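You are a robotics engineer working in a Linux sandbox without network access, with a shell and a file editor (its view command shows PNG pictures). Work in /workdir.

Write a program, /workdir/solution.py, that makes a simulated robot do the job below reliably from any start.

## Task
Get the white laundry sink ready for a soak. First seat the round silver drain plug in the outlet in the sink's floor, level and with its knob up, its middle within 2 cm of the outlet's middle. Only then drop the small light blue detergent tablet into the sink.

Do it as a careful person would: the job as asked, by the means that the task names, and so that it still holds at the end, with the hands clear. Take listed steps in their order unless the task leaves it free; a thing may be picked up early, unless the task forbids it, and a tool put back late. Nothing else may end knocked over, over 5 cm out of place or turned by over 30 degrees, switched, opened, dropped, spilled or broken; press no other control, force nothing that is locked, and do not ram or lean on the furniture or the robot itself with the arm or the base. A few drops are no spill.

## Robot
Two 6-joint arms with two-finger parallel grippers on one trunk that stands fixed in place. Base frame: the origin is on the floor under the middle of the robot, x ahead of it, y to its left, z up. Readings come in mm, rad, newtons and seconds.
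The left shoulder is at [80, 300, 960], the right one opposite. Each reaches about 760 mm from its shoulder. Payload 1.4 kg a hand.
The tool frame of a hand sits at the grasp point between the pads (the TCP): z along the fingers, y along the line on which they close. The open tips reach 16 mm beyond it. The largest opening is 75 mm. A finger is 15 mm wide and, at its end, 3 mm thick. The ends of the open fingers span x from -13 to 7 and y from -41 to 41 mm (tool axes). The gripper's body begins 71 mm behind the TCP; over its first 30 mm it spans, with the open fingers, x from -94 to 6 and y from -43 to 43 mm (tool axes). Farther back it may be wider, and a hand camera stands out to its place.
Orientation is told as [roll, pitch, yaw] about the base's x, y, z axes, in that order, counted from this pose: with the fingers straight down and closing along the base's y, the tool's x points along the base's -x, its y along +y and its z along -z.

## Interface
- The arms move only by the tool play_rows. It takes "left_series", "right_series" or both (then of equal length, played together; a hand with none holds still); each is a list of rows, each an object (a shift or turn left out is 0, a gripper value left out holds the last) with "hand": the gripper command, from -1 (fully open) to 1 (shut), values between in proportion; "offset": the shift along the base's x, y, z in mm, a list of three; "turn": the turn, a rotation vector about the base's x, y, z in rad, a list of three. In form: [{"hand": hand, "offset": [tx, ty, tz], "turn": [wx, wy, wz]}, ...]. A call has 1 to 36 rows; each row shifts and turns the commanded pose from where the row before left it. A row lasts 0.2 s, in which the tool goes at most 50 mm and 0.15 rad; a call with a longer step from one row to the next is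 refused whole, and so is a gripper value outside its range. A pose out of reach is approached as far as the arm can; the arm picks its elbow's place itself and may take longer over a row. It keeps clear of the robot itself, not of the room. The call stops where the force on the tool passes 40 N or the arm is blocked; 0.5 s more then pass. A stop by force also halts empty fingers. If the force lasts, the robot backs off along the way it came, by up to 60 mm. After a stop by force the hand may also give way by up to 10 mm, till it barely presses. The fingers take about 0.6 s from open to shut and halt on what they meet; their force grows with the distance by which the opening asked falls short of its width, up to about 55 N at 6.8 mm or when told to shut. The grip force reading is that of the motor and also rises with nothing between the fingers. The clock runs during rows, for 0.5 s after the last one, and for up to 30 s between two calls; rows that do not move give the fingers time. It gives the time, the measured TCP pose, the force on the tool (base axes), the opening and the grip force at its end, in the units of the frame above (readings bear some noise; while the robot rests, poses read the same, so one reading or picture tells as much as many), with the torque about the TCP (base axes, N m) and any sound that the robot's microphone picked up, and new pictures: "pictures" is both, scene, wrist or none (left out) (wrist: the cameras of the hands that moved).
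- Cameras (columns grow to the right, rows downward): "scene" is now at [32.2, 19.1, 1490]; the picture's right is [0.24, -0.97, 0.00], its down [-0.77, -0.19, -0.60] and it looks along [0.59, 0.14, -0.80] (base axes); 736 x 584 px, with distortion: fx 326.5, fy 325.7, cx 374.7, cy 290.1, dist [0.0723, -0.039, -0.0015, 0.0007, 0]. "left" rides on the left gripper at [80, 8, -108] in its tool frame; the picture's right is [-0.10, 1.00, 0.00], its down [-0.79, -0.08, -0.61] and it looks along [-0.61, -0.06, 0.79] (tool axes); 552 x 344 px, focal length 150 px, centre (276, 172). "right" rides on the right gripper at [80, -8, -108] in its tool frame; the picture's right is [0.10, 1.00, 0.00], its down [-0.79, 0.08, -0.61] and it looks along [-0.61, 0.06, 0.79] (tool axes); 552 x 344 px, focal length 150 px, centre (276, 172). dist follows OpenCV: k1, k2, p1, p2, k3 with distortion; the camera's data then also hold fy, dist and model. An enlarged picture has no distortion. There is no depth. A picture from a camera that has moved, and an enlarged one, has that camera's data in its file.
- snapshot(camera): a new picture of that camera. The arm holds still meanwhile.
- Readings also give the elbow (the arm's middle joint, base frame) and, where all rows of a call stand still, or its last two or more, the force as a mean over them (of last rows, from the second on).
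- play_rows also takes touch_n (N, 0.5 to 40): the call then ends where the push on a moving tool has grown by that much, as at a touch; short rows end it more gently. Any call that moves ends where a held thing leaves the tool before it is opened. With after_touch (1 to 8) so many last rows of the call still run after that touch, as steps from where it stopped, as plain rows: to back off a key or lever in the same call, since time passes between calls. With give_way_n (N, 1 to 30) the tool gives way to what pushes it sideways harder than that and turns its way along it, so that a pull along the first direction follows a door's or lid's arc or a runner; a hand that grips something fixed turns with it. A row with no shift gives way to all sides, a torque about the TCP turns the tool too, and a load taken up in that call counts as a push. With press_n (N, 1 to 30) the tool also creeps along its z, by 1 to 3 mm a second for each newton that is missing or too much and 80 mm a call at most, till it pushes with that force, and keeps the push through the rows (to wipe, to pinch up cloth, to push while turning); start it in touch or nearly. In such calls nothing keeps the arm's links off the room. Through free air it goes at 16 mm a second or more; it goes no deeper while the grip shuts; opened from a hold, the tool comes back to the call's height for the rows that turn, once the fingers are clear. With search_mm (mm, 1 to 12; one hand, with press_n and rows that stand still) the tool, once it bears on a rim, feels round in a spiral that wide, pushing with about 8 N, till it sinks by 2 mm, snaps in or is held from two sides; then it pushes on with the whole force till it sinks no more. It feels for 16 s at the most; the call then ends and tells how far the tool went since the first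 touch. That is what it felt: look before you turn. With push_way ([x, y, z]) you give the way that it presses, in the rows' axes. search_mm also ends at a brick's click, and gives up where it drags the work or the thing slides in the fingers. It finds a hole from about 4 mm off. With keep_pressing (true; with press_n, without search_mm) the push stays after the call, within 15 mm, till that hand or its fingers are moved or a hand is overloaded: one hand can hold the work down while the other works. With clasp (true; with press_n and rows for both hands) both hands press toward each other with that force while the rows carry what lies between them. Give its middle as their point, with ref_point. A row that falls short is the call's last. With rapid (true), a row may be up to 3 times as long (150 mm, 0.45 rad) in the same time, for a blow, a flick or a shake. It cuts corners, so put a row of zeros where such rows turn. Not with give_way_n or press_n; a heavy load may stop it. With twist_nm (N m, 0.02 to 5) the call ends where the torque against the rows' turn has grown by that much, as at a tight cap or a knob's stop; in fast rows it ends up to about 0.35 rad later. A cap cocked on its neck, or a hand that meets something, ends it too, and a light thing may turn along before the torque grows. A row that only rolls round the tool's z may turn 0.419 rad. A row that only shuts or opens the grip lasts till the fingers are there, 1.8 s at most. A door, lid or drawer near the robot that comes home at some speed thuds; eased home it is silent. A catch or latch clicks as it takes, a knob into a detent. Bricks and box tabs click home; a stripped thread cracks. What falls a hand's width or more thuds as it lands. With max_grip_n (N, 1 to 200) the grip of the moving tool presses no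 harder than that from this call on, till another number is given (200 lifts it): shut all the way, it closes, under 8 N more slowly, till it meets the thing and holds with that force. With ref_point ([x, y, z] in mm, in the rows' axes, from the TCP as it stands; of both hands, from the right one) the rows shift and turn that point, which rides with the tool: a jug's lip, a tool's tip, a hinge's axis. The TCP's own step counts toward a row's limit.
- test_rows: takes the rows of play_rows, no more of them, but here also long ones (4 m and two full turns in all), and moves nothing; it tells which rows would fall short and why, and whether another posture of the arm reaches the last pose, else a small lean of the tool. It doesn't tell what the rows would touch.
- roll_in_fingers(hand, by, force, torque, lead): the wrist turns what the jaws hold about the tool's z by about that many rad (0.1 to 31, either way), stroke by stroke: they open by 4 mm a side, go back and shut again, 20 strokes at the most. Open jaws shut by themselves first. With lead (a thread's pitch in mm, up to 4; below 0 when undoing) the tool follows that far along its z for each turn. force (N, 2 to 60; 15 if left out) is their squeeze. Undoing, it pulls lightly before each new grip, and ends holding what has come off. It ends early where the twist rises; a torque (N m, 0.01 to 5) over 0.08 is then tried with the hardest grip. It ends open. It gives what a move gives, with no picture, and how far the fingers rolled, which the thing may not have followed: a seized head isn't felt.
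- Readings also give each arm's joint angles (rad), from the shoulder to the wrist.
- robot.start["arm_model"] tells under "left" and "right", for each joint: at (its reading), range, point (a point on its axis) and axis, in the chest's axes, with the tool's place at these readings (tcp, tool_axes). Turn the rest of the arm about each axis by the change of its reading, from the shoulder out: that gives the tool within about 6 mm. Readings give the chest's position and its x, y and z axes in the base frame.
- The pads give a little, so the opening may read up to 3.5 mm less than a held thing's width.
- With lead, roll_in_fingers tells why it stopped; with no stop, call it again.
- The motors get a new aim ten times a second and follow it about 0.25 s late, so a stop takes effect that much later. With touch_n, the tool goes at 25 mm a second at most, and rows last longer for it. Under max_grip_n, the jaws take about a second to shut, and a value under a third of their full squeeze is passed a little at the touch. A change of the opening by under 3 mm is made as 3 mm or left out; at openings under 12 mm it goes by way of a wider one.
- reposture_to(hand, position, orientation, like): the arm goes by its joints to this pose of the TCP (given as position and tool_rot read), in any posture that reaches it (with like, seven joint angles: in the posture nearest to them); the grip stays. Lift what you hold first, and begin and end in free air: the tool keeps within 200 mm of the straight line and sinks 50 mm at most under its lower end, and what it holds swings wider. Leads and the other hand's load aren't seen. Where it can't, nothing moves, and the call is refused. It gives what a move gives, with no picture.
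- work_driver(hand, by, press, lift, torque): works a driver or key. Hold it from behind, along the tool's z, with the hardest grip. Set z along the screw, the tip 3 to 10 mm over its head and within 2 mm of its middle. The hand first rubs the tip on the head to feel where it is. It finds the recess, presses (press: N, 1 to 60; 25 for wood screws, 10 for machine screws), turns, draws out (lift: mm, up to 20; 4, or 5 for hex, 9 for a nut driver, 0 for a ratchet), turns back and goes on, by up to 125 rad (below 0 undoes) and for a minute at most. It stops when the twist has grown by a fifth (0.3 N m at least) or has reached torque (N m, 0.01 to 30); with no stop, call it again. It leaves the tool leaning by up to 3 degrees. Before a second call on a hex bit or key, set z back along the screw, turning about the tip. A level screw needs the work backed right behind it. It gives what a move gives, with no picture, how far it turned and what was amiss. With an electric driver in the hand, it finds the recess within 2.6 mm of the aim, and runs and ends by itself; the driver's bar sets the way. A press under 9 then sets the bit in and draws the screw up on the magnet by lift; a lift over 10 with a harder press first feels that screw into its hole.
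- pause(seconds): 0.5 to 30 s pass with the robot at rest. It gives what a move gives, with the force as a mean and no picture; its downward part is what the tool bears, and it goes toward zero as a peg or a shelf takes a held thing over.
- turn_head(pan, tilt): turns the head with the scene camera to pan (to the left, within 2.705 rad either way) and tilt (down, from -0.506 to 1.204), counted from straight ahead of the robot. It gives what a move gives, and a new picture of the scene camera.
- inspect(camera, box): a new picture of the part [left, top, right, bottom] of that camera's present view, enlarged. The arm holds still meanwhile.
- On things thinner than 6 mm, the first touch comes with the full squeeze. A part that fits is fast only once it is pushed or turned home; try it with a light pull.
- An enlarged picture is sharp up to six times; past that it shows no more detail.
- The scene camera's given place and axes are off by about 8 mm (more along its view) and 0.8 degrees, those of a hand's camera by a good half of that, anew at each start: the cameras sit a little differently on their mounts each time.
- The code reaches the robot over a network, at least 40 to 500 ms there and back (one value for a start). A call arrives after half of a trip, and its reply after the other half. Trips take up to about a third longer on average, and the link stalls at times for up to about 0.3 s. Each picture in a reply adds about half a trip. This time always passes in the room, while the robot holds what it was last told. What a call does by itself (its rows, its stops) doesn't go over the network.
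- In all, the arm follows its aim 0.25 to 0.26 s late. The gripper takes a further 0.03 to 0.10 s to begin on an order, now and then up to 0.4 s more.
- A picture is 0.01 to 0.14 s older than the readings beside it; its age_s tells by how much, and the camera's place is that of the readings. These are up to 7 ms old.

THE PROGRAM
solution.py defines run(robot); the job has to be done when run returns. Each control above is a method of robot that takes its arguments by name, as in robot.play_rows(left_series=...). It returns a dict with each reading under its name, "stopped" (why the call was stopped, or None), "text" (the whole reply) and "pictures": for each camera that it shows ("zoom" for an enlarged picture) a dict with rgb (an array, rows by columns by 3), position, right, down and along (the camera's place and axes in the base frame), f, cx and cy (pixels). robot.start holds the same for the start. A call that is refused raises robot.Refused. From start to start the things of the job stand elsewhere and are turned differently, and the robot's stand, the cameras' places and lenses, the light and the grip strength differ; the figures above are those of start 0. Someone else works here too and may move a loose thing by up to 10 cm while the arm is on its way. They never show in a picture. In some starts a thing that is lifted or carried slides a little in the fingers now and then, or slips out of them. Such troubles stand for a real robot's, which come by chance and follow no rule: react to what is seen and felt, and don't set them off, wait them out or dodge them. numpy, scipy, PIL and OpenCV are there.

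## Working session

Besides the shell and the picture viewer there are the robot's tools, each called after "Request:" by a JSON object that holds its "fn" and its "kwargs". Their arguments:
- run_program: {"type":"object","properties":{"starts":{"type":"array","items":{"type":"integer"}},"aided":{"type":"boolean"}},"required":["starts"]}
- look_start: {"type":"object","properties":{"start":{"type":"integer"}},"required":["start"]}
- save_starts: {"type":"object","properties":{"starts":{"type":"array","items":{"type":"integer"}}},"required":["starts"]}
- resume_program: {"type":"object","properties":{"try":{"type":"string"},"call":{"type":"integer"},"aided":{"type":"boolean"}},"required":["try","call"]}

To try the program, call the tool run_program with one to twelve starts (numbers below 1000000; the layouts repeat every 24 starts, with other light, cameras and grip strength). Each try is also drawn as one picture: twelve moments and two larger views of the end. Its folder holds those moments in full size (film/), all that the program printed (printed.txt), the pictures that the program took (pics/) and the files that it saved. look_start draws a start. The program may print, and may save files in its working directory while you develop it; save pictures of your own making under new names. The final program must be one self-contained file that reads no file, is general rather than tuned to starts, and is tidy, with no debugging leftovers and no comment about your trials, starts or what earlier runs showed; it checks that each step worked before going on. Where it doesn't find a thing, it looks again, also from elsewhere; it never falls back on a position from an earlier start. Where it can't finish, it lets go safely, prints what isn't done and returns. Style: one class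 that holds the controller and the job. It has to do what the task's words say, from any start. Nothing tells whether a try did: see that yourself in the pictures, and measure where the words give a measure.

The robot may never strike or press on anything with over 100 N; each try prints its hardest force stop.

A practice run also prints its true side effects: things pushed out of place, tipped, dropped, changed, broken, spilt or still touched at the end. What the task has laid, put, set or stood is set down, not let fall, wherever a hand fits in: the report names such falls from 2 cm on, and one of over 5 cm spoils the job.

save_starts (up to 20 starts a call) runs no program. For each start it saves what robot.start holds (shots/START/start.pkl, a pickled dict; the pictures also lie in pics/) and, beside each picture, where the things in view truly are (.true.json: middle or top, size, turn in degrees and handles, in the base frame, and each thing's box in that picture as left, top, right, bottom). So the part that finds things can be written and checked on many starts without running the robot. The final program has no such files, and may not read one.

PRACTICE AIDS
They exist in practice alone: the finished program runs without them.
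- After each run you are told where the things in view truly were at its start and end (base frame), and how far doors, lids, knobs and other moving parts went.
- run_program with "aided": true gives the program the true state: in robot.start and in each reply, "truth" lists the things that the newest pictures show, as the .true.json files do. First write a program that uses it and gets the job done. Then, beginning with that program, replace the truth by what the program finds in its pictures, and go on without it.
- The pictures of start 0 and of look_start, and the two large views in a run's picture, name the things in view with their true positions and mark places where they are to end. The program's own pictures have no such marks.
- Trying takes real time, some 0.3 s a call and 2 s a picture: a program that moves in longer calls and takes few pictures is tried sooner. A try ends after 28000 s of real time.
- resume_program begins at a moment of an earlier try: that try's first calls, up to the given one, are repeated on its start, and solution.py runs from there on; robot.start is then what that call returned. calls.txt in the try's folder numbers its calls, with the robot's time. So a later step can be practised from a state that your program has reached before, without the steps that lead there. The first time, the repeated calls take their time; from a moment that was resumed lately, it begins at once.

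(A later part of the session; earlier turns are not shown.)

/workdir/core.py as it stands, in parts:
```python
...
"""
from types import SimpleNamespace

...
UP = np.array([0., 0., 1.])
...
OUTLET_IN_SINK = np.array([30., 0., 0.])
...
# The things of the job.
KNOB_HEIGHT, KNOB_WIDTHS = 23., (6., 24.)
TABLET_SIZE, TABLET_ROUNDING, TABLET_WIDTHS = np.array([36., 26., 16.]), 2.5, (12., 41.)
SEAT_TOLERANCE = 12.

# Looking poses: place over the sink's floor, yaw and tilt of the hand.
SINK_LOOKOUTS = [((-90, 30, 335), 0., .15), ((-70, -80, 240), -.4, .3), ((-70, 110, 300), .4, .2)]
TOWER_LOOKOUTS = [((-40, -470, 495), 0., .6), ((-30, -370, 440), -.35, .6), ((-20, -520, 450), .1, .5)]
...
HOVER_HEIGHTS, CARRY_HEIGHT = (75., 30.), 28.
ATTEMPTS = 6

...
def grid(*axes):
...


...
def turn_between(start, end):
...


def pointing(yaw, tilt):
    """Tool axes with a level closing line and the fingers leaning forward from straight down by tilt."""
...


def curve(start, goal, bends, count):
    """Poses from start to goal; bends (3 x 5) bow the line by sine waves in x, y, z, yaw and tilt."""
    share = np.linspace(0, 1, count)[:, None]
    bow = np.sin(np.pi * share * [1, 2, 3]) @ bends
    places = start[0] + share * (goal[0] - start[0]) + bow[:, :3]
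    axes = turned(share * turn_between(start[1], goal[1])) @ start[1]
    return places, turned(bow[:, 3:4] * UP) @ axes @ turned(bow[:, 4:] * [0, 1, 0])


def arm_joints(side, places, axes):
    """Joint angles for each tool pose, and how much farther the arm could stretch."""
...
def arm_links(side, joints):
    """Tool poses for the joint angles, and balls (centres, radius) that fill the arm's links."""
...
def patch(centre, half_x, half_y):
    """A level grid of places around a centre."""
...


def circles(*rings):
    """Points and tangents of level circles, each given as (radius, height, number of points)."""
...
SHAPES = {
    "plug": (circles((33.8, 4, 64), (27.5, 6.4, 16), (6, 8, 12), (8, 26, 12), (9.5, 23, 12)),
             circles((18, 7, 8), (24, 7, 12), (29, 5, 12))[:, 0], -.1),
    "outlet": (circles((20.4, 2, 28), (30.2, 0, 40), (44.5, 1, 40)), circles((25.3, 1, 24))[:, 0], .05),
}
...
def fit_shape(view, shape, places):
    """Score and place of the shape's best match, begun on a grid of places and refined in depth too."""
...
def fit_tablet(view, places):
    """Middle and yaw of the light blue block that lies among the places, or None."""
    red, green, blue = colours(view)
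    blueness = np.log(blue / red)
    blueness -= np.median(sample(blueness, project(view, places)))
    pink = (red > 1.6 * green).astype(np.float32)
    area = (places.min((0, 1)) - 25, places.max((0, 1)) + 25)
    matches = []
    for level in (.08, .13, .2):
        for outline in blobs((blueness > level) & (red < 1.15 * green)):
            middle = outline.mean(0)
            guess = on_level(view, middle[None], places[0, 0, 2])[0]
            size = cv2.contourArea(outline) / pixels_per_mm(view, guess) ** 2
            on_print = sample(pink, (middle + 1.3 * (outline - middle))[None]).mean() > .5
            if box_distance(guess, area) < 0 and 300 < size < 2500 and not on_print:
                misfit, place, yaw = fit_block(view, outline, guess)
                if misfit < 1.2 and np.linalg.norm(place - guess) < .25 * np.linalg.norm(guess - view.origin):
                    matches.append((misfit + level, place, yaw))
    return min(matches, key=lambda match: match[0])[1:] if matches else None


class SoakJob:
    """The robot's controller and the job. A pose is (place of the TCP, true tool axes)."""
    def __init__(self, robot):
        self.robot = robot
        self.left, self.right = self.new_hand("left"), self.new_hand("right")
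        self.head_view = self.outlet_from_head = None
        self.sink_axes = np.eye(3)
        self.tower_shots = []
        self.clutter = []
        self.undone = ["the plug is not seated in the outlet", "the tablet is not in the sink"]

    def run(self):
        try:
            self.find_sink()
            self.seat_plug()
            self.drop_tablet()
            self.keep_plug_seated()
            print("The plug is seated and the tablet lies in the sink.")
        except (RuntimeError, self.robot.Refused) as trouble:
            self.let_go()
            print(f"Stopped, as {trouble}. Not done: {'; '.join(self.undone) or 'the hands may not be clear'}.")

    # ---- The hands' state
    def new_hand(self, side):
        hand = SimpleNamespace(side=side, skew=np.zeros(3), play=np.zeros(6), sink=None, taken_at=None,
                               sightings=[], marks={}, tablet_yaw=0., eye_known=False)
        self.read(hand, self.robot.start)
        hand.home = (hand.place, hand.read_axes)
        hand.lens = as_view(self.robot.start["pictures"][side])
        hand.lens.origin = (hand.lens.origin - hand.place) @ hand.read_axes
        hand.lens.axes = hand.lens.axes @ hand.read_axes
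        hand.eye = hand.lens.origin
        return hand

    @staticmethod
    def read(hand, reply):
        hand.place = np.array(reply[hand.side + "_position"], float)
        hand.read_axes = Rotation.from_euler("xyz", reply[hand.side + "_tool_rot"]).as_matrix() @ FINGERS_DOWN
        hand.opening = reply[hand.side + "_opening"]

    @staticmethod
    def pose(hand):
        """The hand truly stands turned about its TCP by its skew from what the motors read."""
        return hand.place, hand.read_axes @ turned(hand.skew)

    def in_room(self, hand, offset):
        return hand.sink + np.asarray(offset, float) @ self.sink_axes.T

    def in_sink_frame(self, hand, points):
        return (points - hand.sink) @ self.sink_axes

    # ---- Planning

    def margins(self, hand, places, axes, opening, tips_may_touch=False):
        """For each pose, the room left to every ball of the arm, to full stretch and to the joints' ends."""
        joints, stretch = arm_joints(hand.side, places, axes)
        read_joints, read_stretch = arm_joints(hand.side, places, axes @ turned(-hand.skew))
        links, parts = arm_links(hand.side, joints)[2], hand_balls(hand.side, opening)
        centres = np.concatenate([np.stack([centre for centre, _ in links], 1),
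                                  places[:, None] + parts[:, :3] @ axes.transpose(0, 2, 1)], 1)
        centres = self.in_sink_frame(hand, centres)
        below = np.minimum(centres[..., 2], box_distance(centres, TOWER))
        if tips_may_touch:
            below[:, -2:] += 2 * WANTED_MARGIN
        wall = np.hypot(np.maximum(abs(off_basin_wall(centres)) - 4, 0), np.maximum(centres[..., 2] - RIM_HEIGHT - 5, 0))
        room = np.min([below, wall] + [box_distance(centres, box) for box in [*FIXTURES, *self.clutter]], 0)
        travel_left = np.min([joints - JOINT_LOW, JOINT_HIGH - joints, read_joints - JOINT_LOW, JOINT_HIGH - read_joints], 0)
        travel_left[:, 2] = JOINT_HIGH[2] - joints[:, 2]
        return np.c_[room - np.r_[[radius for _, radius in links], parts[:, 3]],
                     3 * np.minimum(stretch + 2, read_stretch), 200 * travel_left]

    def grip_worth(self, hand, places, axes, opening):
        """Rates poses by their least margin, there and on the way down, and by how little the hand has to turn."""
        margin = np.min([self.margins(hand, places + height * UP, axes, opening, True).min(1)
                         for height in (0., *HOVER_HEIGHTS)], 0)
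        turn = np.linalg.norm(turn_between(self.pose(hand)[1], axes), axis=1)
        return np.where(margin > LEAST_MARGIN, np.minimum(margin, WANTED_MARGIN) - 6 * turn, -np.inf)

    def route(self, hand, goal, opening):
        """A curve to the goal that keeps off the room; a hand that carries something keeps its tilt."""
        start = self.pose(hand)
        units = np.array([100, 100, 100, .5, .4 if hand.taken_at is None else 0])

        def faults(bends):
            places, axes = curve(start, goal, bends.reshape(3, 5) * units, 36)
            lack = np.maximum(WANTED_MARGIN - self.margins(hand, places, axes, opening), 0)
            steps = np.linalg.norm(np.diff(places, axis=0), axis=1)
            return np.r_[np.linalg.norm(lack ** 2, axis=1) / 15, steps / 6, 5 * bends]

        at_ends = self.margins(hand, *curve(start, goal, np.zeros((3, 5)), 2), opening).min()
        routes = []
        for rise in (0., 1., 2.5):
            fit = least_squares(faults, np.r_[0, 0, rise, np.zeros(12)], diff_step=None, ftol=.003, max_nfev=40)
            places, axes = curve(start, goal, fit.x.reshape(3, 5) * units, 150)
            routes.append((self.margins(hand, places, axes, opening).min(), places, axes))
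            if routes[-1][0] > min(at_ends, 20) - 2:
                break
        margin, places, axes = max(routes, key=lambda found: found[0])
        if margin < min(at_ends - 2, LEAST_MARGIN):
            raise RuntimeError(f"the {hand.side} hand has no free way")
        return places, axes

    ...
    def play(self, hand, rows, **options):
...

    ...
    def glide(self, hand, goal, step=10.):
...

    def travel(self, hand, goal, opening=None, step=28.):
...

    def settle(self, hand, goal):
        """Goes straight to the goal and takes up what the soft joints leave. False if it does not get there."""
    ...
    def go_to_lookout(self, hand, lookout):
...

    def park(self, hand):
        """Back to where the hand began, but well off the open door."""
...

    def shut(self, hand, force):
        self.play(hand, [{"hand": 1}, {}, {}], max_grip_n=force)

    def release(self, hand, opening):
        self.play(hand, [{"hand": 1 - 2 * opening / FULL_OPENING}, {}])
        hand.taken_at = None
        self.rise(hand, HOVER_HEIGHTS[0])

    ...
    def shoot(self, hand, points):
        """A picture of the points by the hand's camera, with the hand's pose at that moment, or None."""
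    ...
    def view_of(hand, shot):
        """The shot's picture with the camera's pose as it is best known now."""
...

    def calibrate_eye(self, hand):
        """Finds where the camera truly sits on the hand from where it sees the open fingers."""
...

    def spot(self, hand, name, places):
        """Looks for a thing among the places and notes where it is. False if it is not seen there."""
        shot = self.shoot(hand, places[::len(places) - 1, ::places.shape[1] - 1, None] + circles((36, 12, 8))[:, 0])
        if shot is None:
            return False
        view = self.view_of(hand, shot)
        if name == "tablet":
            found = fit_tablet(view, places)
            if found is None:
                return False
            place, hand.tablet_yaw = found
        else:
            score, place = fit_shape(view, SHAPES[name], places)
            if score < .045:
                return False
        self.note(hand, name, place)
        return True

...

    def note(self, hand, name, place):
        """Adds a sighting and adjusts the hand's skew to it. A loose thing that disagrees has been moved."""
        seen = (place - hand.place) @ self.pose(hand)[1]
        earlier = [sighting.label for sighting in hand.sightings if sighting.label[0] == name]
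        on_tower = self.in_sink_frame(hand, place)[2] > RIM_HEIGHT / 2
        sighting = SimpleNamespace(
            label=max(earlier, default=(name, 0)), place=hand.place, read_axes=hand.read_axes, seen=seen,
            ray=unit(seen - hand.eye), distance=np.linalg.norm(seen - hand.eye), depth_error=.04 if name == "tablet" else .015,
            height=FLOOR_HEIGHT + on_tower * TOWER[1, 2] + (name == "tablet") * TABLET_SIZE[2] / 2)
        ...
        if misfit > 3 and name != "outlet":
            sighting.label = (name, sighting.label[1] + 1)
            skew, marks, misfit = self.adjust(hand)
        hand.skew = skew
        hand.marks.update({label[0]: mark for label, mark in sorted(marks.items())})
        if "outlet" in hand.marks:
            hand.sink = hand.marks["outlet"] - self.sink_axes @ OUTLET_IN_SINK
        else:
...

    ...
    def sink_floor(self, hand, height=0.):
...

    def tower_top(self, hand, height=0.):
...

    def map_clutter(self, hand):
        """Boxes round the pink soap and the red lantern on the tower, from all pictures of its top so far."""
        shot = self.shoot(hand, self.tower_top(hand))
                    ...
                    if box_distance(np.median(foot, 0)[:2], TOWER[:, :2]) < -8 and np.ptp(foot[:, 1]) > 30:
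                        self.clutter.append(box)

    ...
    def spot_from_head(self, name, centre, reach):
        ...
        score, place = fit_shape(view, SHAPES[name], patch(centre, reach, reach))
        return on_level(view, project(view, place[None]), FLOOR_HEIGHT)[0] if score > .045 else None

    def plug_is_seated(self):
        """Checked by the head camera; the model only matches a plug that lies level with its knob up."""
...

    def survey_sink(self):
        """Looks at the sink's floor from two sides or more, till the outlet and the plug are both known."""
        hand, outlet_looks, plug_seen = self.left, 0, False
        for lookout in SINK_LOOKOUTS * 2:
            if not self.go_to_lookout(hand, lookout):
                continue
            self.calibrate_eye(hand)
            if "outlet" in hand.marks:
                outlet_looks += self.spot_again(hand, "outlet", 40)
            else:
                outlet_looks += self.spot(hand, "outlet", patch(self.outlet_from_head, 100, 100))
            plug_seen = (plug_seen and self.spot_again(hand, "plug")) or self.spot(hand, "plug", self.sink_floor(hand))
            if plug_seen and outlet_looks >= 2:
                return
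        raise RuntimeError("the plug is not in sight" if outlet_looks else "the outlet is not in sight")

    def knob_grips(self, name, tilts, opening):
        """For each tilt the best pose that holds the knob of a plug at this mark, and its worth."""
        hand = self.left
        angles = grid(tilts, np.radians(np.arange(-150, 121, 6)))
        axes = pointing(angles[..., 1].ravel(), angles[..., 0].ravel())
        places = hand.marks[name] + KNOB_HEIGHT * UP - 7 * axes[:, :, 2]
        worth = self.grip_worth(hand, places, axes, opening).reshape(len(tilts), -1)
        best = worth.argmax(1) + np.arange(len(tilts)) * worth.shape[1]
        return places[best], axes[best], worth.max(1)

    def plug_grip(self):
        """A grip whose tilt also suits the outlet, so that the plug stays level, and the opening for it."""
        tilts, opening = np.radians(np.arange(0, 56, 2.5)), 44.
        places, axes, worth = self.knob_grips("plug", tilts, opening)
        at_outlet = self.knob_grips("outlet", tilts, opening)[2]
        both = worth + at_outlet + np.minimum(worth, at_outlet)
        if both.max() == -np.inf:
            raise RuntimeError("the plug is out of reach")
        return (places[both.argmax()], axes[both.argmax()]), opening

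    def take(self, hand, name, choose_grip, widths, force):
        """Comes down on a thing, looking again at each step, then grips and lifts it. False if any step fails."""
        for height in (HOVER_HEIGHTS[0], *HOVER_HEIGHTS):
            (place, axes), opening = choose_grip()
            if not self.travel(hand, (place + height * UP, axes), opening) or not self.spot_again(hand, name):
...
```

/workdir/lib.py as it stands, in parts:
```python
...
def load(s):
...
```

```bash
cd /workdir; python3 - <<'EOF'
s=open('core.py').read()
s=s[:s.index("    def survey_sink(self):")]+'''    def survey_sink(self):
        """Looks at the sink's floor till the plug is found and the outlet has been seen from two sides."""
        hand, plug_seen = self.left, False
        for lookout in SINK_LOOKOUTS * 2:
            if not self.go_to_lookout(hand, lookout):
                continue
            self.calibrate_eye(hand)
            if self.looks_at(hand, "outlet") == 0:
                self.search(hand, "outlet", patch(self.outlet_from_head, 100, 100))
            elif self.looks_at(hand, "outlet") == 1:
                self.spot(hand, "outlet", 40)
            plug_seen = (plug_seen and self.spot(hand, "plug")) or self.search(hand, "plug", self.sink_floor(hand))
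            if plug_seen and self.looks_at(hand, "outlet") >= 2:
                return
        raise RuntimeError("the outlet is not in sight" if plug_seen else "the plug is not in sight")

    def knob_grips(self, centre, tilts):
        """For each tilt the best tool axes for holding the knob of a plug at this centre, and their worth."""
        angles = grid(tilts, np.radians(np.arange(-150, 121, 6)))
        axes = pointing(angles[..., 1].ravel(), angles[..., 0].ravel())
        worth = self.grip_worth(self.left, grip_place("plug", centre, axes), axes, KNOB_OPENING).reshape(len(tilts), -1)
        return axes.reshape(len(tilts), -1, 3, 3)[np.arange(len(tilts)), worth.argmax(1)], worth.max(1)

    def plug_grips(self):
        """Tool axes for taking the plug and for seating it. They share their tilt, so the plug stays level."""
        tilts = np.radians(np.arange(0, 56, 2.5))
        taking, taking_worth = self.knob_grips(self.left.marks["plug"], tilts)
        seating, seating_worth = self.knob_grips(self.left.marks["outlet"], tilts)
        worth = taking_worth + seating_worth + np.minimum(taking_worth, seating_worth)
        if worth.max() == -np.inf:
            raise RuntimeError("the plug is out of reach")
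        return taking[worth.argmax()], seating[worth.argmax()]

    def study_outlet(self):
        """One close look at the outlet, from above the pose in which the plug will be set down."""
        hand = self.left
        if self.looks_at(hand, "outlet") < 3:
            axes = self.plug_grips()[1]
            above = grip_place("plug", hand.marks["outlet"], axes) + 1.4 * HOVER_HEIGHTS[0] * UP
            if self.travel(hand, (above, axes), KNOB_OPENING):
                self.spot(hand, "outlet")

    def put_plug(self):
        """Carries the plug low to the outlet and sets it down. False if it was lost on the way."""
        hand = self.left
        axes, worth = self.knob_grips(hand.marks["outlet"], [np.arccos(-self.pose(hand)[1][2, 2])])
        if worth[0] == -np.inf:
            raise RuntimeError("the outlet is out of reach")
        place, axes = grip_place("plug", hand.marks["outlet"], axes[0]), axes[0]
        if not self.carry(hand, "plug", (place + CARRY_HEIGHT * UP, axes), 14.):
            return False
        self.settle(hand, (place + 8 * UP, axes))
        self.glide(hand, (place - 3 * UP, axes), 4.)
        self.release(hand, KNOB_OPENING)
        hand.marks["plug"] = hand.marks["outlet"]
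        return True

    def plug_is_on_outlet(self):
        """By the left hand's sightings."""
        marks = self.left.marks
        return np.linalg.norm((marks["plug"] - marks["outlet"])[:2]) < .6 * SEAT_TOLERANCE

    def seat_plug(self):
        hand = self.left
        for _ in range(ATTEMPTS):
            self.survey_sink()
            seated = self.plug_is_on_outlet()
            if not seated:
                self.study_outlet()
                if not (self.take(hand, "plug", lambda: (self.plug_grips()[0], KNOB_OPENING)) and self.put_plug()
                        and self.spot(hand, "plug") and self.plug_is_on_outlet()):
                    continue
            self.park(hand)
            if seated or self.plug_is_seated():
                self.done["plug"] = True
                return
        raise RuntimeError("the plug would not go into its seat")

    def keep_plug_seated(self):
        if not self.plug_is_seated():
            self.done["plug"] = False
            self.seat_plug()

    # ---- The tablet

    def survey_tower(self):
        """Looks at the tower's top from two sides or more. False if the tablet is not there."""
        hand, seen = self.right, False
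        for lookout in TOWER_LOOKOUTS:
            if not self.go_to_lookout(hand, lookout):
                continue
            self.calibrate_eye(hand)
            top = self.tower_top(hand, TABLET_SIZE[2] / 2)
            seen_now = (seen and self.spot(hand, "tablet", 40)) or self.search(hand, "tablet", top)
            self.map_clutter(hand)
            if seen and seen_now:
                break
            seen = seen or seen_now
        return seen

    def tablet_grip(self):
        """Tool axes and opening for taking the tablet across its width or, if that is better, its length."""
        hand, choices = self.right, []
        angles = grid([0, np.pi], np.radians([-12, -6, 0, 6, 12]), np.radians(np.arange(0, 51, 2.5))).reshape(-1, 3)
        for quarter, width in ((0, TABLET_SIZE[1]), (np.pi / 2, TABLET_SIZE[0])):
            axes = pointing(hand.tablet_yaw + quarter + angles[:, 0] + angles[:, 1], angles[:, 2])
            worth = self.grip_worth(hand, grip_place("tablet", hand.marks["tablet"], axes), axes, width + 26)
            worth -= 25 * abs(angles[:, 1]) + quarter
            choices.append((worth.max(), axes[worth.argmax()], width + 26))
        worth, axes, opening = max(choices, key=lambda choice: choice[0])
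        if worth == -np.inf:
            raise RuntimeError("the tablet is out of reach")
        return axes, opening

    def put_tablet(self):
        """Lets the tablet go just over the sink's floor, well off the plug. False if it was lost on the way."""
        hand = self.right
        tilt = np.arccos(-self.pose(hand)[1][2, 2])
        choices = grid(np.arange(-150, 61, 30), np.arange(-180, -29, 30), np.radians(np.arange(-60, 121, 10)),
                       tilt + np.radians([-20, -10, 0, 10])).reshape(-1, 4)
        choices = choices[np.linalg.norm(choices[:, :2] - OUTLET_IN_SINK[:2], axis=1) > 110]
        heights = TABLET_SIZE[2] / 2 + DROP_HEIGHT + TABLET_SIZE[0] / 2 * abs(np.sin(choices[:, 3] - tilt))
        centres, axes = self.in_room(hand, np.c_[choices[:, :2], heights]), pointing(choices[:, 2], choices[:, 3])
        places = grip_place("tablet", centres, axes)
        opening = hand.opening + 24
        worth = self.grip_worth(hand, places, axes, opening) - 15 * abs(choices[:, 3] - tilt)
        best = worth.argmax()
        if worth[best] == -np.inf:
            raise RuntimeError("the sink's floor is out of the right hand's reach")
        if not self.carry(hand, "tablet", (places[best] + CARRY_HEIGHT * UP, axes[best]), 22.):
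            return False
        self.glide(hand, (places[best], axes[best]), 7.)
        self.release(hand, opening)
        hand.marks["tablet"] = np.r_[centres[best, :2], hand.sink[2] + TABLET_SIZE[2] / 2]
        return True

    def tablet_is_in_sink(self):
        """Searched for by the left hand, whose camera sees all of the sink's floor."""
        hand = self.left
        found = any(self.go_to_lookout(hand, lookout)
                    and self.search(hand, "tablet", self.sink_floor(hand, TABLET_SIZE[2] / 2))
                    for lookout in SINK_LOOKOUTS)
        self.park(hand)
        return found

    def drop_tablet(self):
        hand = self.right
        for _ in range(ATTEMPTS):
            on_tower = self.survey_tower()
            if on_tower and not self.take(hand, "tablet", self.tablet_grip):
                continue
            if on_tower:
                self.keep_plug_seated()
            seen_in_sink = on_tower and self.put_tablet() and self.spot(hand, "tablet", 40)
            self.park(hand)
            if seen_in_sink or self.tablet_is_in_sink():
                self.done["tablet"] = True
                return
            if not on_tower:
                raise RuntimeError("the tablet is not in sight")
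        raise RuntimeError("the tablet would not stay in the fingers")


def run(robot):
    SoakJob(robot).run()
'''
s=s.replace('''KNOB_HEIGHT, KNOB_WIDTHS = 23., (6., 24.)
TABLET_SIZE, TABLET_ROUNDING, TABLET_WIDTHS = np.array([36., 26., 16.]), 2.5, (12., 41.)
SEAT_TOLERANCE = 12.
''','''TABLET_SIZE, TABLET_ROUNDING = np.array([36., 26., 16.]), 2.5
KNOB_OPENING, SEAT_TOLERANCE, DROP_HEIGHT = 44., 12., 8.
# The point to grip lies `height` over the thing's mark and is taken `depth` beyond the TCP.
GRIPS = {"plug": SimpleNamespace(height=23., depth=7., narrowest=6., widest=24., force=35),
         "tablet": SimpleNamespace(height=3.5, depth=10., narrowest=11., widest=43., force=15)}
''')
s=s.replace('''def curve(start, goal, bends, count):''','''def grip_place(name, mark, axes):
    """Where the TCP has to be to hold a thing. A plug's mark is under its middle, a tablet's in its middle."""
    return mark + GRIPS[name].height * UP - GRIPS[name].depth * axes[..., 2]


def curve(start, goal, bends, count):''')
s=s.replace('''        self.clutter = []
        self.undone = ["the plug is not seated in the outlet", "the tablet is not in the sink"]
''','''        self.done = {"plug": False, "tablet": False}
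''')
s=s.replace('''            print(f"Stopped, as {trouble}. Not done: {'; '.join(self.undone) or 'the hands may not be clear'}.")
''','''            steps = {"plug": "seating the plug", "tablet": "dropping the tablet into the sink"}
            undone = [step for name, step in steps.items() if not self.done[name]] or ["clearing the hands"]
            print(f"Stopped, as {trouble}. Not done: {' and '.join(undone)}.")
''')
s=s.replace("sightings=[], marks={}, tablet_yaw=0., eye_known=False)","sightings=[], marks={}, moves=Counter(), tablet_yaw=0., eye_known=False, clutter=[])")
s=s.replace("from types import SimpleNamespace","from collections import Counter\nfrom types import SimpleNamespace")
s=s.replace("*self.clutter]","*hand.clutter]").replace('''        self.clutter = []
        for view''','''        hand.clutter = [OUTLET_IN_SINK + np.array([[-40., -40., 0.], [40., 40., 28.]])]
        for view''').replace("self.clutter.append","hand.clutter.append")
s=s.replace('"""Boxes round the pink soap and the red lantern on the tower, from all pictures of its top so far."""','"""Boxes round the seated plug, and round the pink soap and the red lantern in all pictures of the tower."""')
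a=s.index("    def spot(self, hand, name, places):"); b=s.index("    def note(self")
s=s[:a]+'''    def detect(self, hand, name, places):
        """Where among the places the hand's camera sees the thing, or None."""
        shot = self.shoot(hand, places[::len(places) - 1, ::places.shape[1] - 1, None] + circles((36, 12, 8))[:, 0])
        if shot is None:
            return None
        view = self.view_of(hand, shot)
        if name == "tablet":
            place, hand.tablet_yaw = fit_tablet(view, places) or (None, hand.tablet_yaw)
            return place
        score, place = fit_shape(view, SHAPES[name], places)
        return place if score > LEAST_SCORE else None

    def spot(self, hand, name, reach=24):
        """Looks closely where the thing is thought to be and notes its place. False if it is not there."""
        place = self.detect(hand, name, patch(hand.marks[name], reach, reach))
        if place is not None:
            self.note(hand, name, place)
        return place is not None

    def search(self, hand, name, places):
        """Looks over a wide area and confirms a find by a close look."""
        place = self.detect(hand, name, places)
        if place is not None:
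            hand.marks[name] = place
        return place is not None and self.spot(hand, name)

    @staticmethod
    def looks_at(hand, name):
        return sum(sighting.label[0] == name for sighting in hand.sightings)

'''+s[b:]
s=s.replace('''        earlier = [sighting.label for sighting in hand.sightings if sighting.label[0] == name]
''','').replace("label=max(earlier, default=(name, 0))","label=(name, hand.moves[name])")
s=s.replace('''            sighting.label = (name, sighting.label[1] + 1)
''','''            hand.moves[name] += 1
            sighting.label = (name, hand.moves[name])
''')
s=s.replace('''        if "outlet" in hand.marks:
            hand.sink =''','''        if self.looks_at(hand, "outlet"):
            hand.sink =''')
s=s.replace("if score > .045 else None","if score > LEAST_SCORE else None").replace("ATTEMPTS = 6","LEAST_SCORE = .045\nATTEMPTS = 6")
s=s.replace("(places.min((0, 1)) - 25, places.max((0, 1)) + 25)","(places.min((0, 1)) - 50, places.max((0, 1)) + 50)")
s=s.replace("diff_step=None, ","")
s=s.replace('''    def release(self, hand, opening):''','''    @staticmethod
    def holds(hand, name):
        return GRIPS[name].narrowest < hand.opening < GRIPS[name].widest

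    def take(self, hand, name, choose_grip):
        """Comes down on a thing, looking again at each step, then grips and lifts it. False if a step fails."""
        for height in HOVER_HEIGHTS:
            axes, opening = choose_grip()
            above = grip_place(name, hand.marks[name], axes) + height * UP
            if not (self.travel(hand, (above, axes), opening) and self.spot(hand, name)):
                return False
        place = grip_place(name, hand.marks[name], axes)
        if np.linalg.norm((place - above)[:2]) > 12:
            return False
        if self.settle(hand, (place, axes)):
            self.play(hand, [{"hand": 1}, {}, {}], max_grip_n=GRIPS[name].force)
            hand.moves[name] += 1
            if self.holds(hand, name):
                hand.taken_at = self.pose(hand)
                return self.carry(hand, name, (place + CARRY_HEIGHT * UP, axes), 8.)
        self.release(hand, opening)
        return False

    def carry(self, hand, name, goal, step):
        """Takes the held thing to the goal. False, with the hand open and raised, if it was lost."""
        for _ in range(3):
            arrived = self.travel(hand, goal, step=step)
            if not arrived:
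                self.read(hand, self.robot.pause(seconds=1))
            if not self.holds(hand, name):
                self.release(hand, KNOB_OPENING)
                return False
            if arrived:
                return True
        raise RuntimeError(f"the {hand.side} hand is blocked")

    def release(self, hand, opening):''')
s=s.replace('''    def shut(self, hand, force):
        self.play(hand, [{"hand": 1}, {}, {}], max_grip_n=force)

''','')
open('core.py','w').write(s)
EOF
cat > tail.py <<'EOF'


# ======== debug tail
import pickle, time, traceback
_LOG = []; _T = {}; _TXT = []
np.set_printoptions(precision=1, suppress=True)
def _say(*a): _TXT.append(' '.join(str(x) for x in a))
class _Rob:
    def __init__(s, r):
        s.r = r; s.Refused = r.Refused; s.start = r.start; s.t = 0; s.truth(r.start)
    def truth(s, rep):
        for t in rep.get('truth') or []:
            if t['name'] == 'bath soap box' and t['centre'][2] < 800: continue
            _T[t['name']] = t
    def __getattr__(s, n):
        def f(**k):
            rep = getattr(s.r, n)(**k); s.truth(rep); s.t = rep.get('t', s.t)
            if rep.get('stopped'): _say('   STOP', n, rep['stopped'])
            if 'out of reach' in rep['text']: _say('   OUT OF REACH')
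            for l in rep['text'].split('\n'):
                if 'sound' in l.lower() or 'heard' in l.lower(): _say('   SOUND', l)
            return rep
        return f
def _true(name):
    t = _T.get({'plug': 'plug', 'outlet': 'laundry sink plug hole', 'tablet': 'detergent tablet'}[name])
    if t is None: return np.full(3, np.nan)
    return np.array(t.get('centre', t.get('top')), float) - (13 * UP if name == 'plug' else 0)
def _wrap(owner, name, after):
    g = globals() if owner is None else None
    f = g[name] if owner is None else getattr(owner, name)
    def w(*a, **k):
        t = time.process_time(); out = f(*a, **k); after(out, time.process_time() - t, *a, **k); return out
    if owner is None: g[name] = w
    else: setattr(owner, name, w)
def _ang(axes): return np.degrees([np.arctan2(-axes[0, 1], axes[1, 1]), np.arccos(-axes[2, 2])])
def _fs(o, dt, view, shape, places):
    n = [k for k, v in SHAPES.items() if v is shape] or ['fingers']
    _LOG.append(dict(kind=n[0], view=view, corners=places[::len(places)-1, ::places.shape[1]-1], shape=places.shape, out=o, truth=_true(n[0]) if n[0] != 'fingers' else None))
    _say(f'  fit#{len(_LOG)-1} {n[0]} {o[0]:.3f}', o[1] - _true(n[0]) if n[0] != 'fingers' else '', f'{dt:.1f}s')
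def _ft(o, dt, view, places):
    _LOG.append(dict(kind='tablet', view=view, corners=places[::len(places)-1, ::places.shape[1]-1], shape=places.shape, out=o, truth=_true('tablet'), tyaw=_T.get('detergent tablet', {}).get('yaw')))
    _say(f'  fit#{len(_LOG)-1} tablet', o and (o[0] - _true('tablet'), round((np.degrees(o[1]) - _T.get('detergent tablet', {}).get('yaw', 0) + 90) % 180 - 90)), f'{dt:.1f}s')
_wrap(None, 'fit_shape', _fs); _wrap(None, 'fit_tablet', _ft)
_wrap(None, 'fit_rim', lambda o, dt, v: _say('rim', round(o[0], 2), o[1], round(np.degrees(o[2])), f'{dt:.1f}s'))
_wrap(SoakJob, 'note', lambda o, dt, s, h, n, p: _say('  note', n, h.moves[n], 'err', h.marks[n] - _true(n), 'skew', np.degrees(h.skew)))
_wrap(SoakJob, 'calibrate_eye', lambda o, dt, s, h: _say('  eye', h.eye - h.lens.origin))
def _rt(o, dt, s, h, goal, opening):
    m = s.margins(h, *o, opening); i = np.unravel_index(m.argmin(), m.shape)
    _say(f't={s.robot.t:.0f} route', h.side, goal[0], _ang(goal[1]), f'margin {m.min():.0f} at {i[0]} by {i[1]} end {m[-1].min():.0f} by {m[-1].argmin()} len {np.linalg.norm(np.diff(o[0],axis=0),axis=1).sum():.0f} {dt:.1f}s')
_wrap(SoakJob, 'route', _rt)
_wrap(SoakJob, 'follow', lambda o, dt, s, h, places, axes, *a: _say('  moved', o, 'miss', h.place - places[-1], np.degrees(turn_between(axes[-1], s.pose(h)[1]))))
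_wrap(SoakJob, 'play', lambda o, dt, s, h, rows, **k: _say('  grip', h.opening) if 'hand' in rows[0] and 'offset' not in rows[0] else None)
def _mc(o, dt, s, h):
    _LOG.append(dict(kind='clutter', view=s.view_of(h, s.tower_shots[-1]), sink=h.sink))
    _say('  clutter', *[b.ravel().round().astype(int).tolist() for b in h.clutter[1:]])
_wrap(SoakJob, 'map_clutter', _mc)
for _n in ('take', 'put_plug', 'put_tablet', 'plug_is_seated', 'tablet_is_in_sink', 'survey_tower', 'plug_is_on_outlet'):
    _wrap(SoakJob, _n, lambda o, dt, s, *a, _n=_n: _say('=', _n, o))
def run(robot):
    r = _Rob(robot)
    try:
        SoakJob(r).run()
    except Exception:
        _say(traceback.format_exc()); print(traceback.format_exc()[-600:])
    print('t', r.t, 'stops', sum('STOP' in l for l in _TXT), 'takes', sum(l.startswith('= take') for l in _TXT))
    open('trace.txt', 'w').write('\n'.join(_TXT) + '\n')
    pickle.dump(_LOG, open('log.pkl', 'wb'))
EOF
cat core.py tail.py > solution.py; python3 - <<'EOF'
from core import *
from lib import load
import time
d,th=load(10)
class Rb: start=d; Refused=Exception
j=SoakJob(Rb)
p,a=j.left.place[None],j.left.read_axes[None]
q,s=arm_joints('left',p,a); print(q,d['left_joint angles']); P,A,_=arm_links('left',q); print(P-p,abs(A-a).max())
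# planner dry run on all layouts
for s in range(24):
    d,th=load(s); Rb.start=d; j=SoakJob(Rb); c=np.array(th['laundry sink inside']['top']); j.left.sink=j.right.sink=c
    h=j.left; h.marks={'plug':np.array(th['plug']['centre'])-[0,0,13],'outlet':c+[30,0,0]}
    out=[]; t=time.time()
    def go(h,goal,op):
        P,A=j.route(h,goal,op); m=j.margins(h,P,A,op).min(1); out.append(f'{m.min():.0f}/{m[-1]:.0f}'); h.place,h.read_axes=goal
    ang=lambda a:np.degrees([np.arctan2(-a[0,1],a[1,1]),np.arccos(-a[2,2])]).round().tolist()
    for o,y,tl in SINK_LOOKOUTS[:2]: go(h,(c+o,pointing(y,tl)),75)
    tk,st=j.plug_grips(); go(h,(grip_place('plug',h.marks['outlet'],st)+105*UP,st),44)
    tk,st=j.plug_grips(); g=grip_place('plug',h.marks['plug'],tk); go(h,(g+75*UP,tk),44); h.place=g+28*UP
    out.append(f"grip{ang(tk)}{j.margins(h,g[None],tk[None],44,True).min():.0f}")
    g=grip_place('plug',h.marks['outlet'],st); h.taken_at=1; go(h,(g+28*UP,st),18); h.taken_at=None; h.place=g+75*UP
    out.append(f"seat{ang(st)}{j.margins(h,g[None],st[None],44,True).min():.0f}")
    go(h,(h.home[0]+35*UP,h.home[1]),44)
    print(s,*out,f'{time.time()-t:.1f}s')
EOF
```

```text
[[-0.00414243  0.4552829   1.59448292  1.07778608  0.00691788  0.00585714]] [0.003, 0.456, 0.0, 1.595, 1.077, 1.578, -0.005]
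[[1.13686838e-13 0.00000000e+00 2.27373675e-13]] 2.949029909160572e-16
0 84/99 45/45 45/85 35/35 grip[-36.0, 18.0]30 32/40 seat[-24.0, 17.0]34 65/71 0.5s
1 76/100 45/45 45/85 42/42 grip[-42.0, 18.0]34 39/40 seat[-24.0, 17.0]34 65/70 0.4s
2 79/100 45/45 45/99 87/87 grip[-24.0, 25.0]34 40/40 seat[-24.0, 25.0]34 56/72 0.5s
3 35/75 45/45 45/94 88/88 grip[-18.0, 45.0]24 41/41 seat[-24.0, 45.0]29 29/60 0.5s
4 36/75 45/45 45/102 79/79 grip[-24.0, 30.0]33 40/40 seat[-24.0, 30.0]33 28/60 0.4s
5 76/100 45/45 45/99 87/87 grip[-24.0, 25.0]34 40/40 seat[-24.0, 25.0]34 56/71 0.5s
6 83/98 45/45 45/67 33/33 grip[-66.0, 12.0]28 31/40 seat[-24.0, 12.0]31 62/71 0.4s
7 33/95 45/45 45/108 82/82 grip[-24.0, 30.0]31 40/40 seat[-24.0, 30.0]33 51/66 0.5s
8 79/100 45/45 45/85 85/87 grip[-24.0, 17.0]34 40/40 seat[-24.0, 17.0]34 65/71 0.4s
9 75/100 45/45 45/85 85/87 grip[-24.0, 17.0]34 40/40 seat[-24.0, 17.0]34 65/71 0.4s
10 80/100 45/45 45/94 64/64 grip[-24.0, 45.0]26 41/41 seat[-24.0, 45.0]29 38/64 0.4s
11 36/75 45/45 45/102 52/52 grip[-24.0, 30.0]33 40/40 seat[-24.0, 30.0]33 28/60 0.4s
12 77/100 45/45 45/85 40/40 grip[-24.0, 17.0]34 37/40 seat[-24.0, 17.0]34 65/72 0.4s
13 76/100 45/45 45/85 55/55 grip[-24.0, 17.0]34 40/40 seat[-24.0, 17.0]34 65/71 0.4s
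14 31/95 45/45 45/96 36/36 grip[-24.0, 22.0]31 33/40 seat[-24.0, 22.0]34 59/66 0.5s
15 81/99 45/45 45/108 61/61 grip[-24.0, 40.0]31 40/40 seat[-24.0, 40.0]33 40/64 0.4s
16 76/100 45/45 45/94 30/30 grip[-48.0, 45.0]25 35/41 seat[-24.0, 45.0]29 35/72 0.4s
17 33/75 45/45 45/102 41/41 grip[-54.0, 30.0]33 38/40 seat[-24.0, 30.0]33 29/59 0.4s
18 75/100 45/45 45/113 87/87 grip[-24.0, 35.0]33 40/40 seat[-24.0, 35.0]33 45/72 0.4s
19 82/99 45/45 45/85 85/87 grip[-24.0, 17.0]34 40/40 seat[-24.0, 17.0]34 65/71 0.4s
20 31/59 45/45 45/113 42/42 grip[-48.0, 35.0]33 39/40 seat[-24.0, 35.0]33 29/63 0.5s
21 78/100 45/45 45/85 85/87 grip[-24.0, 17.0]34 40/40 seat[-24.0, 17.0]34 64/72 0.4s
22 77/100 45/45 45/104 31/31 grip[-102.0, 42.0]26 29/41 seat[-24.0, 42.0]32 37/70 0.4s
23 34/84 45/45 45/101 47/47 grip[-24.0, 27.0]34 40/40 seat[-24.0, 27.0]34 30/59 0.4s
```

Request:
{"fn": "run_program", "kwargs": {"starts": [0,10], "aided": true}}

```text
start 0: the program ran to its end; ended at 174 s after 129 calls; force stops 0; side effects: none; picture: runs/006_start0/film.png
truly, at the start (base frame, mm): plug middle [463.0, 156.0, 563.0], turned 155.0 degrees; laundry sink plug hole top [575.0, 200.0, 550.0], turned -90.0 degrees; detergent tablet middle [581.0, -209.0, 868.0], turned 44.0 degrees; laundry sink inside top [545.0, 200.0, 550.0], turned -90.0 degrees; bath soap box middle [560.0, -453.0, 875.0], turned -90.0 degrees; pink tower drawer middle [597.0, -330.0, 729.0], slid to 0.0 (shut 0.0, open 281.0); bath soap box middle [610.0, -328.0, 681.0], turned -88.0 degrees; bath soap box middle [612.0, -231.0, 681.0], turned -91.0 degrees; lantern switch middle [705.0, -260.0, 889.0], turned to -0.0 degrees (shut 0.0, open 50.0); bath soap box middle [676.0, -327.0, 681.0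], turned -90.0 degrees; bath soap box middle [678.0, -231.0, 681.0], turned -88.0 degrees; emergency lantern middle [760.0, -260.0, 980.0], turned -90.0 degrees; green tower drawer middle [597.0, -330.0, 521.0], slid to 0.0 (shut 0.0, open 281.0); emergency lantern cord middle [833.0, -396.0, 928.0]
truly, at the end (base frame, mm): plug middle [569.0, 202.0, 563.0], turned 147.0 degrees; laundry sink plug hole top [575.0, 200.0, 550.0], turned -90.0 degrees; detergent tablet middle [581.0, -209.0, 868.0], turned 44.0 degrees; laundry sink inside top [545.0, 200.0, 550.0], turned -90.0 degrees; bath soap box middle [560.0, -453.0, 875.0], turned -90.0 degrees; pink tower drawer middle [597.0, -330.0, 729.0], slid to 0.0 (shut 0.0, open 281.0); lantern switch middle [705.0, -260.0, 889.0], turned to -0.0 degrees (shut 0.0, open 50.0); bath soap box middle [610.0, -328.0, 681.0], turned -88.0 degrees; bath soap box middle [612.0, -231.0, 681.0], turned -91.0 degrees; bath soap box middle [612.0, -424.0, 681.0], turned -91.0 degrees; emergency lantern middle [760.0, -260.0, 980.0], turned -90.0 degrees; bath soap box middle [676.0, -327.0, 681.0], turned -90.0 degrees; bath soap box middle [678.0, -231.0, 681.0], turned -88.0 degrees; bath soap box middle [676.0, -424.0, 681.0], turned -93.0 degrees; tap spout middle [769.0, 200.0, 1130.0], turned to 0.0 degrees (shut 0.0, open 60.0); green tower drawer middle [597.0, -330.0, 521.0], slid to 0.0 (shut 0.0, open 281.0)
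truly, parts that move: pink tower drawer slides from 0 (shut) to 281 (open) mm: 0 at the start, 0 to 0 on the way, 0 at the end; lantern switch turns from 0 (shut) to 50 (open) degrees: -0 at the start, -0 to -0 on the way, -0 at the end; green tower drawer slides from 0 (shut) to 281 (open) mm: 0 at the start, 0 to 0 on the way, 0 at the end; hot tap turns from 0 (shut) to 85 (open) degrees: 0 at the start, 0 to 0 on the way, 0 at the end; tap spout turns from 0 (shut) to 60 (open) degrees: 0 at the start, 0 to 0 on the way, 0 at the end; cold tap turns from 0 (shut) to 85 (open) degrees: 0 at the start, 0 to 0 on the way, 0 at the end
Stopped, as the tablet would not stay in the fingers. Not done: dropping the tablet into the sink.
t 174.4 stops 1 takes 8

start 10: the program ran to its end; ended at 74 s after 42 calls; force stops 0; side effects: none; picture: runs/006_start10/film.png
truly, at the start (base frame, mm): plug middle [620.0, 1.0, 563.0], turned -173.0 degrees; laundry sink plug hole top [575.0, 150.0, 550.0], turned -90.0 degrees; detergent tablet middle [655.0, -336.0, 868.0], turned -48.0 degrees; laundry sink inside top [545.0, 150.0, 550.0], turned -90.0 degrees; bath soap box middle [560.0, -508.0, 875.0], turned -90.0 degrees; pink tower drawer middle [597.0, -380.0, 729.0], slid to 0.0 (shut 0.0, open 281.0); bath soap box middle [612.0, -281.0, 681.0], turned -91.0 degrees; bath soap box middle [610.0, -378.0, 681.0], turned -88.0 degrees; lantern switch middle [705.0, -310.0, 889.0], turned to -0.0 degrees (shut 0.0, open 50.0); bath soap box middle [678.0, -281.0, 681.0], turned -88.0 degrees; bath soap box middle [676.0, -377.0, 681.0], turned -90.0 degrees; emergency lantern middle [760.0, -310.0, 980.0], turned -90.0 degrees; green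 tower drawer middle [597.0, -380.0, 521.0], slid to 0.0 (shut 0.0, open 281.0)
truly, at the end (base frame, mm): plug middle [620.0, 1.0, 563.0], turned -173.0 degrees; laundry sink plug hole top [575.0, 150.0, 550.0], turned -90.0 degrees; detergent tablet middle [655.0, -336.0, 868.0], turned -48.0 degrees; laundry sink inside top [545.0, 150.0, 550.0], turned -90.0 degrees; bath soap box middle [560.0, -508.0, 875.0], turned -90.0 degrees; pink tower drawer middle [597.0, -380.0, 729.0], slid to 0.0 (shut 0.0, open 281.0); lantern switch middle [705.0, -310.0, 889.0], turned to -0.0 degrees (shut 0.0, open 50.0); bath soap box middle [612.0, -281.0, 681.0], turned -91.0 degrees; bath soap box middle [610.0, -378.0, 681.0], turned -88.0 degrees; emergency lantern middle [760.0, -310.0, 980.0], turned -90.0 degrees; bath soap box middle [612.0, -474.0, 681.0], turned -91.0 degrees; bath soap box middle [678.0, -281.0, 681.0], turned -88.0 degrees; bath soap box middle [676.0, -377.0, 681.0], turned -90.0 degrees
truly, parts that move: pink tower drawer slides from 0 (shut) to 281 (open) mm: 0 at the start, 0 to 0 on the way, 0 at the end; lantern switch turns from 0 (shut) to 50 (open) degrees: -0 at the start, -0 to -0 on the way, -0 at the end; green tower drawer slides from 0 (shut) to 281 (open) mm: 0 at the start, 0 to 0 on the way, 0 at the end; hot tap turns from 0 (shut) to 85 (open) degrees: 0 at the start, 0 to 0 on the way, 0 at the end; tap spout turns from 0 (shut) to 60 (open) degrees: 0 at the start, 0 to 0 on the way, 0 at the end; cold tap turns from 0 (shut) to 85 (open) degrees: 0 at the start, 0 to 0 on the way, 0 at the end
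Stopped, as the plug is out of reach. Not done: seating the plug and dropping the tablet into the sink.
t 73.6 stops 1 takes 2
```

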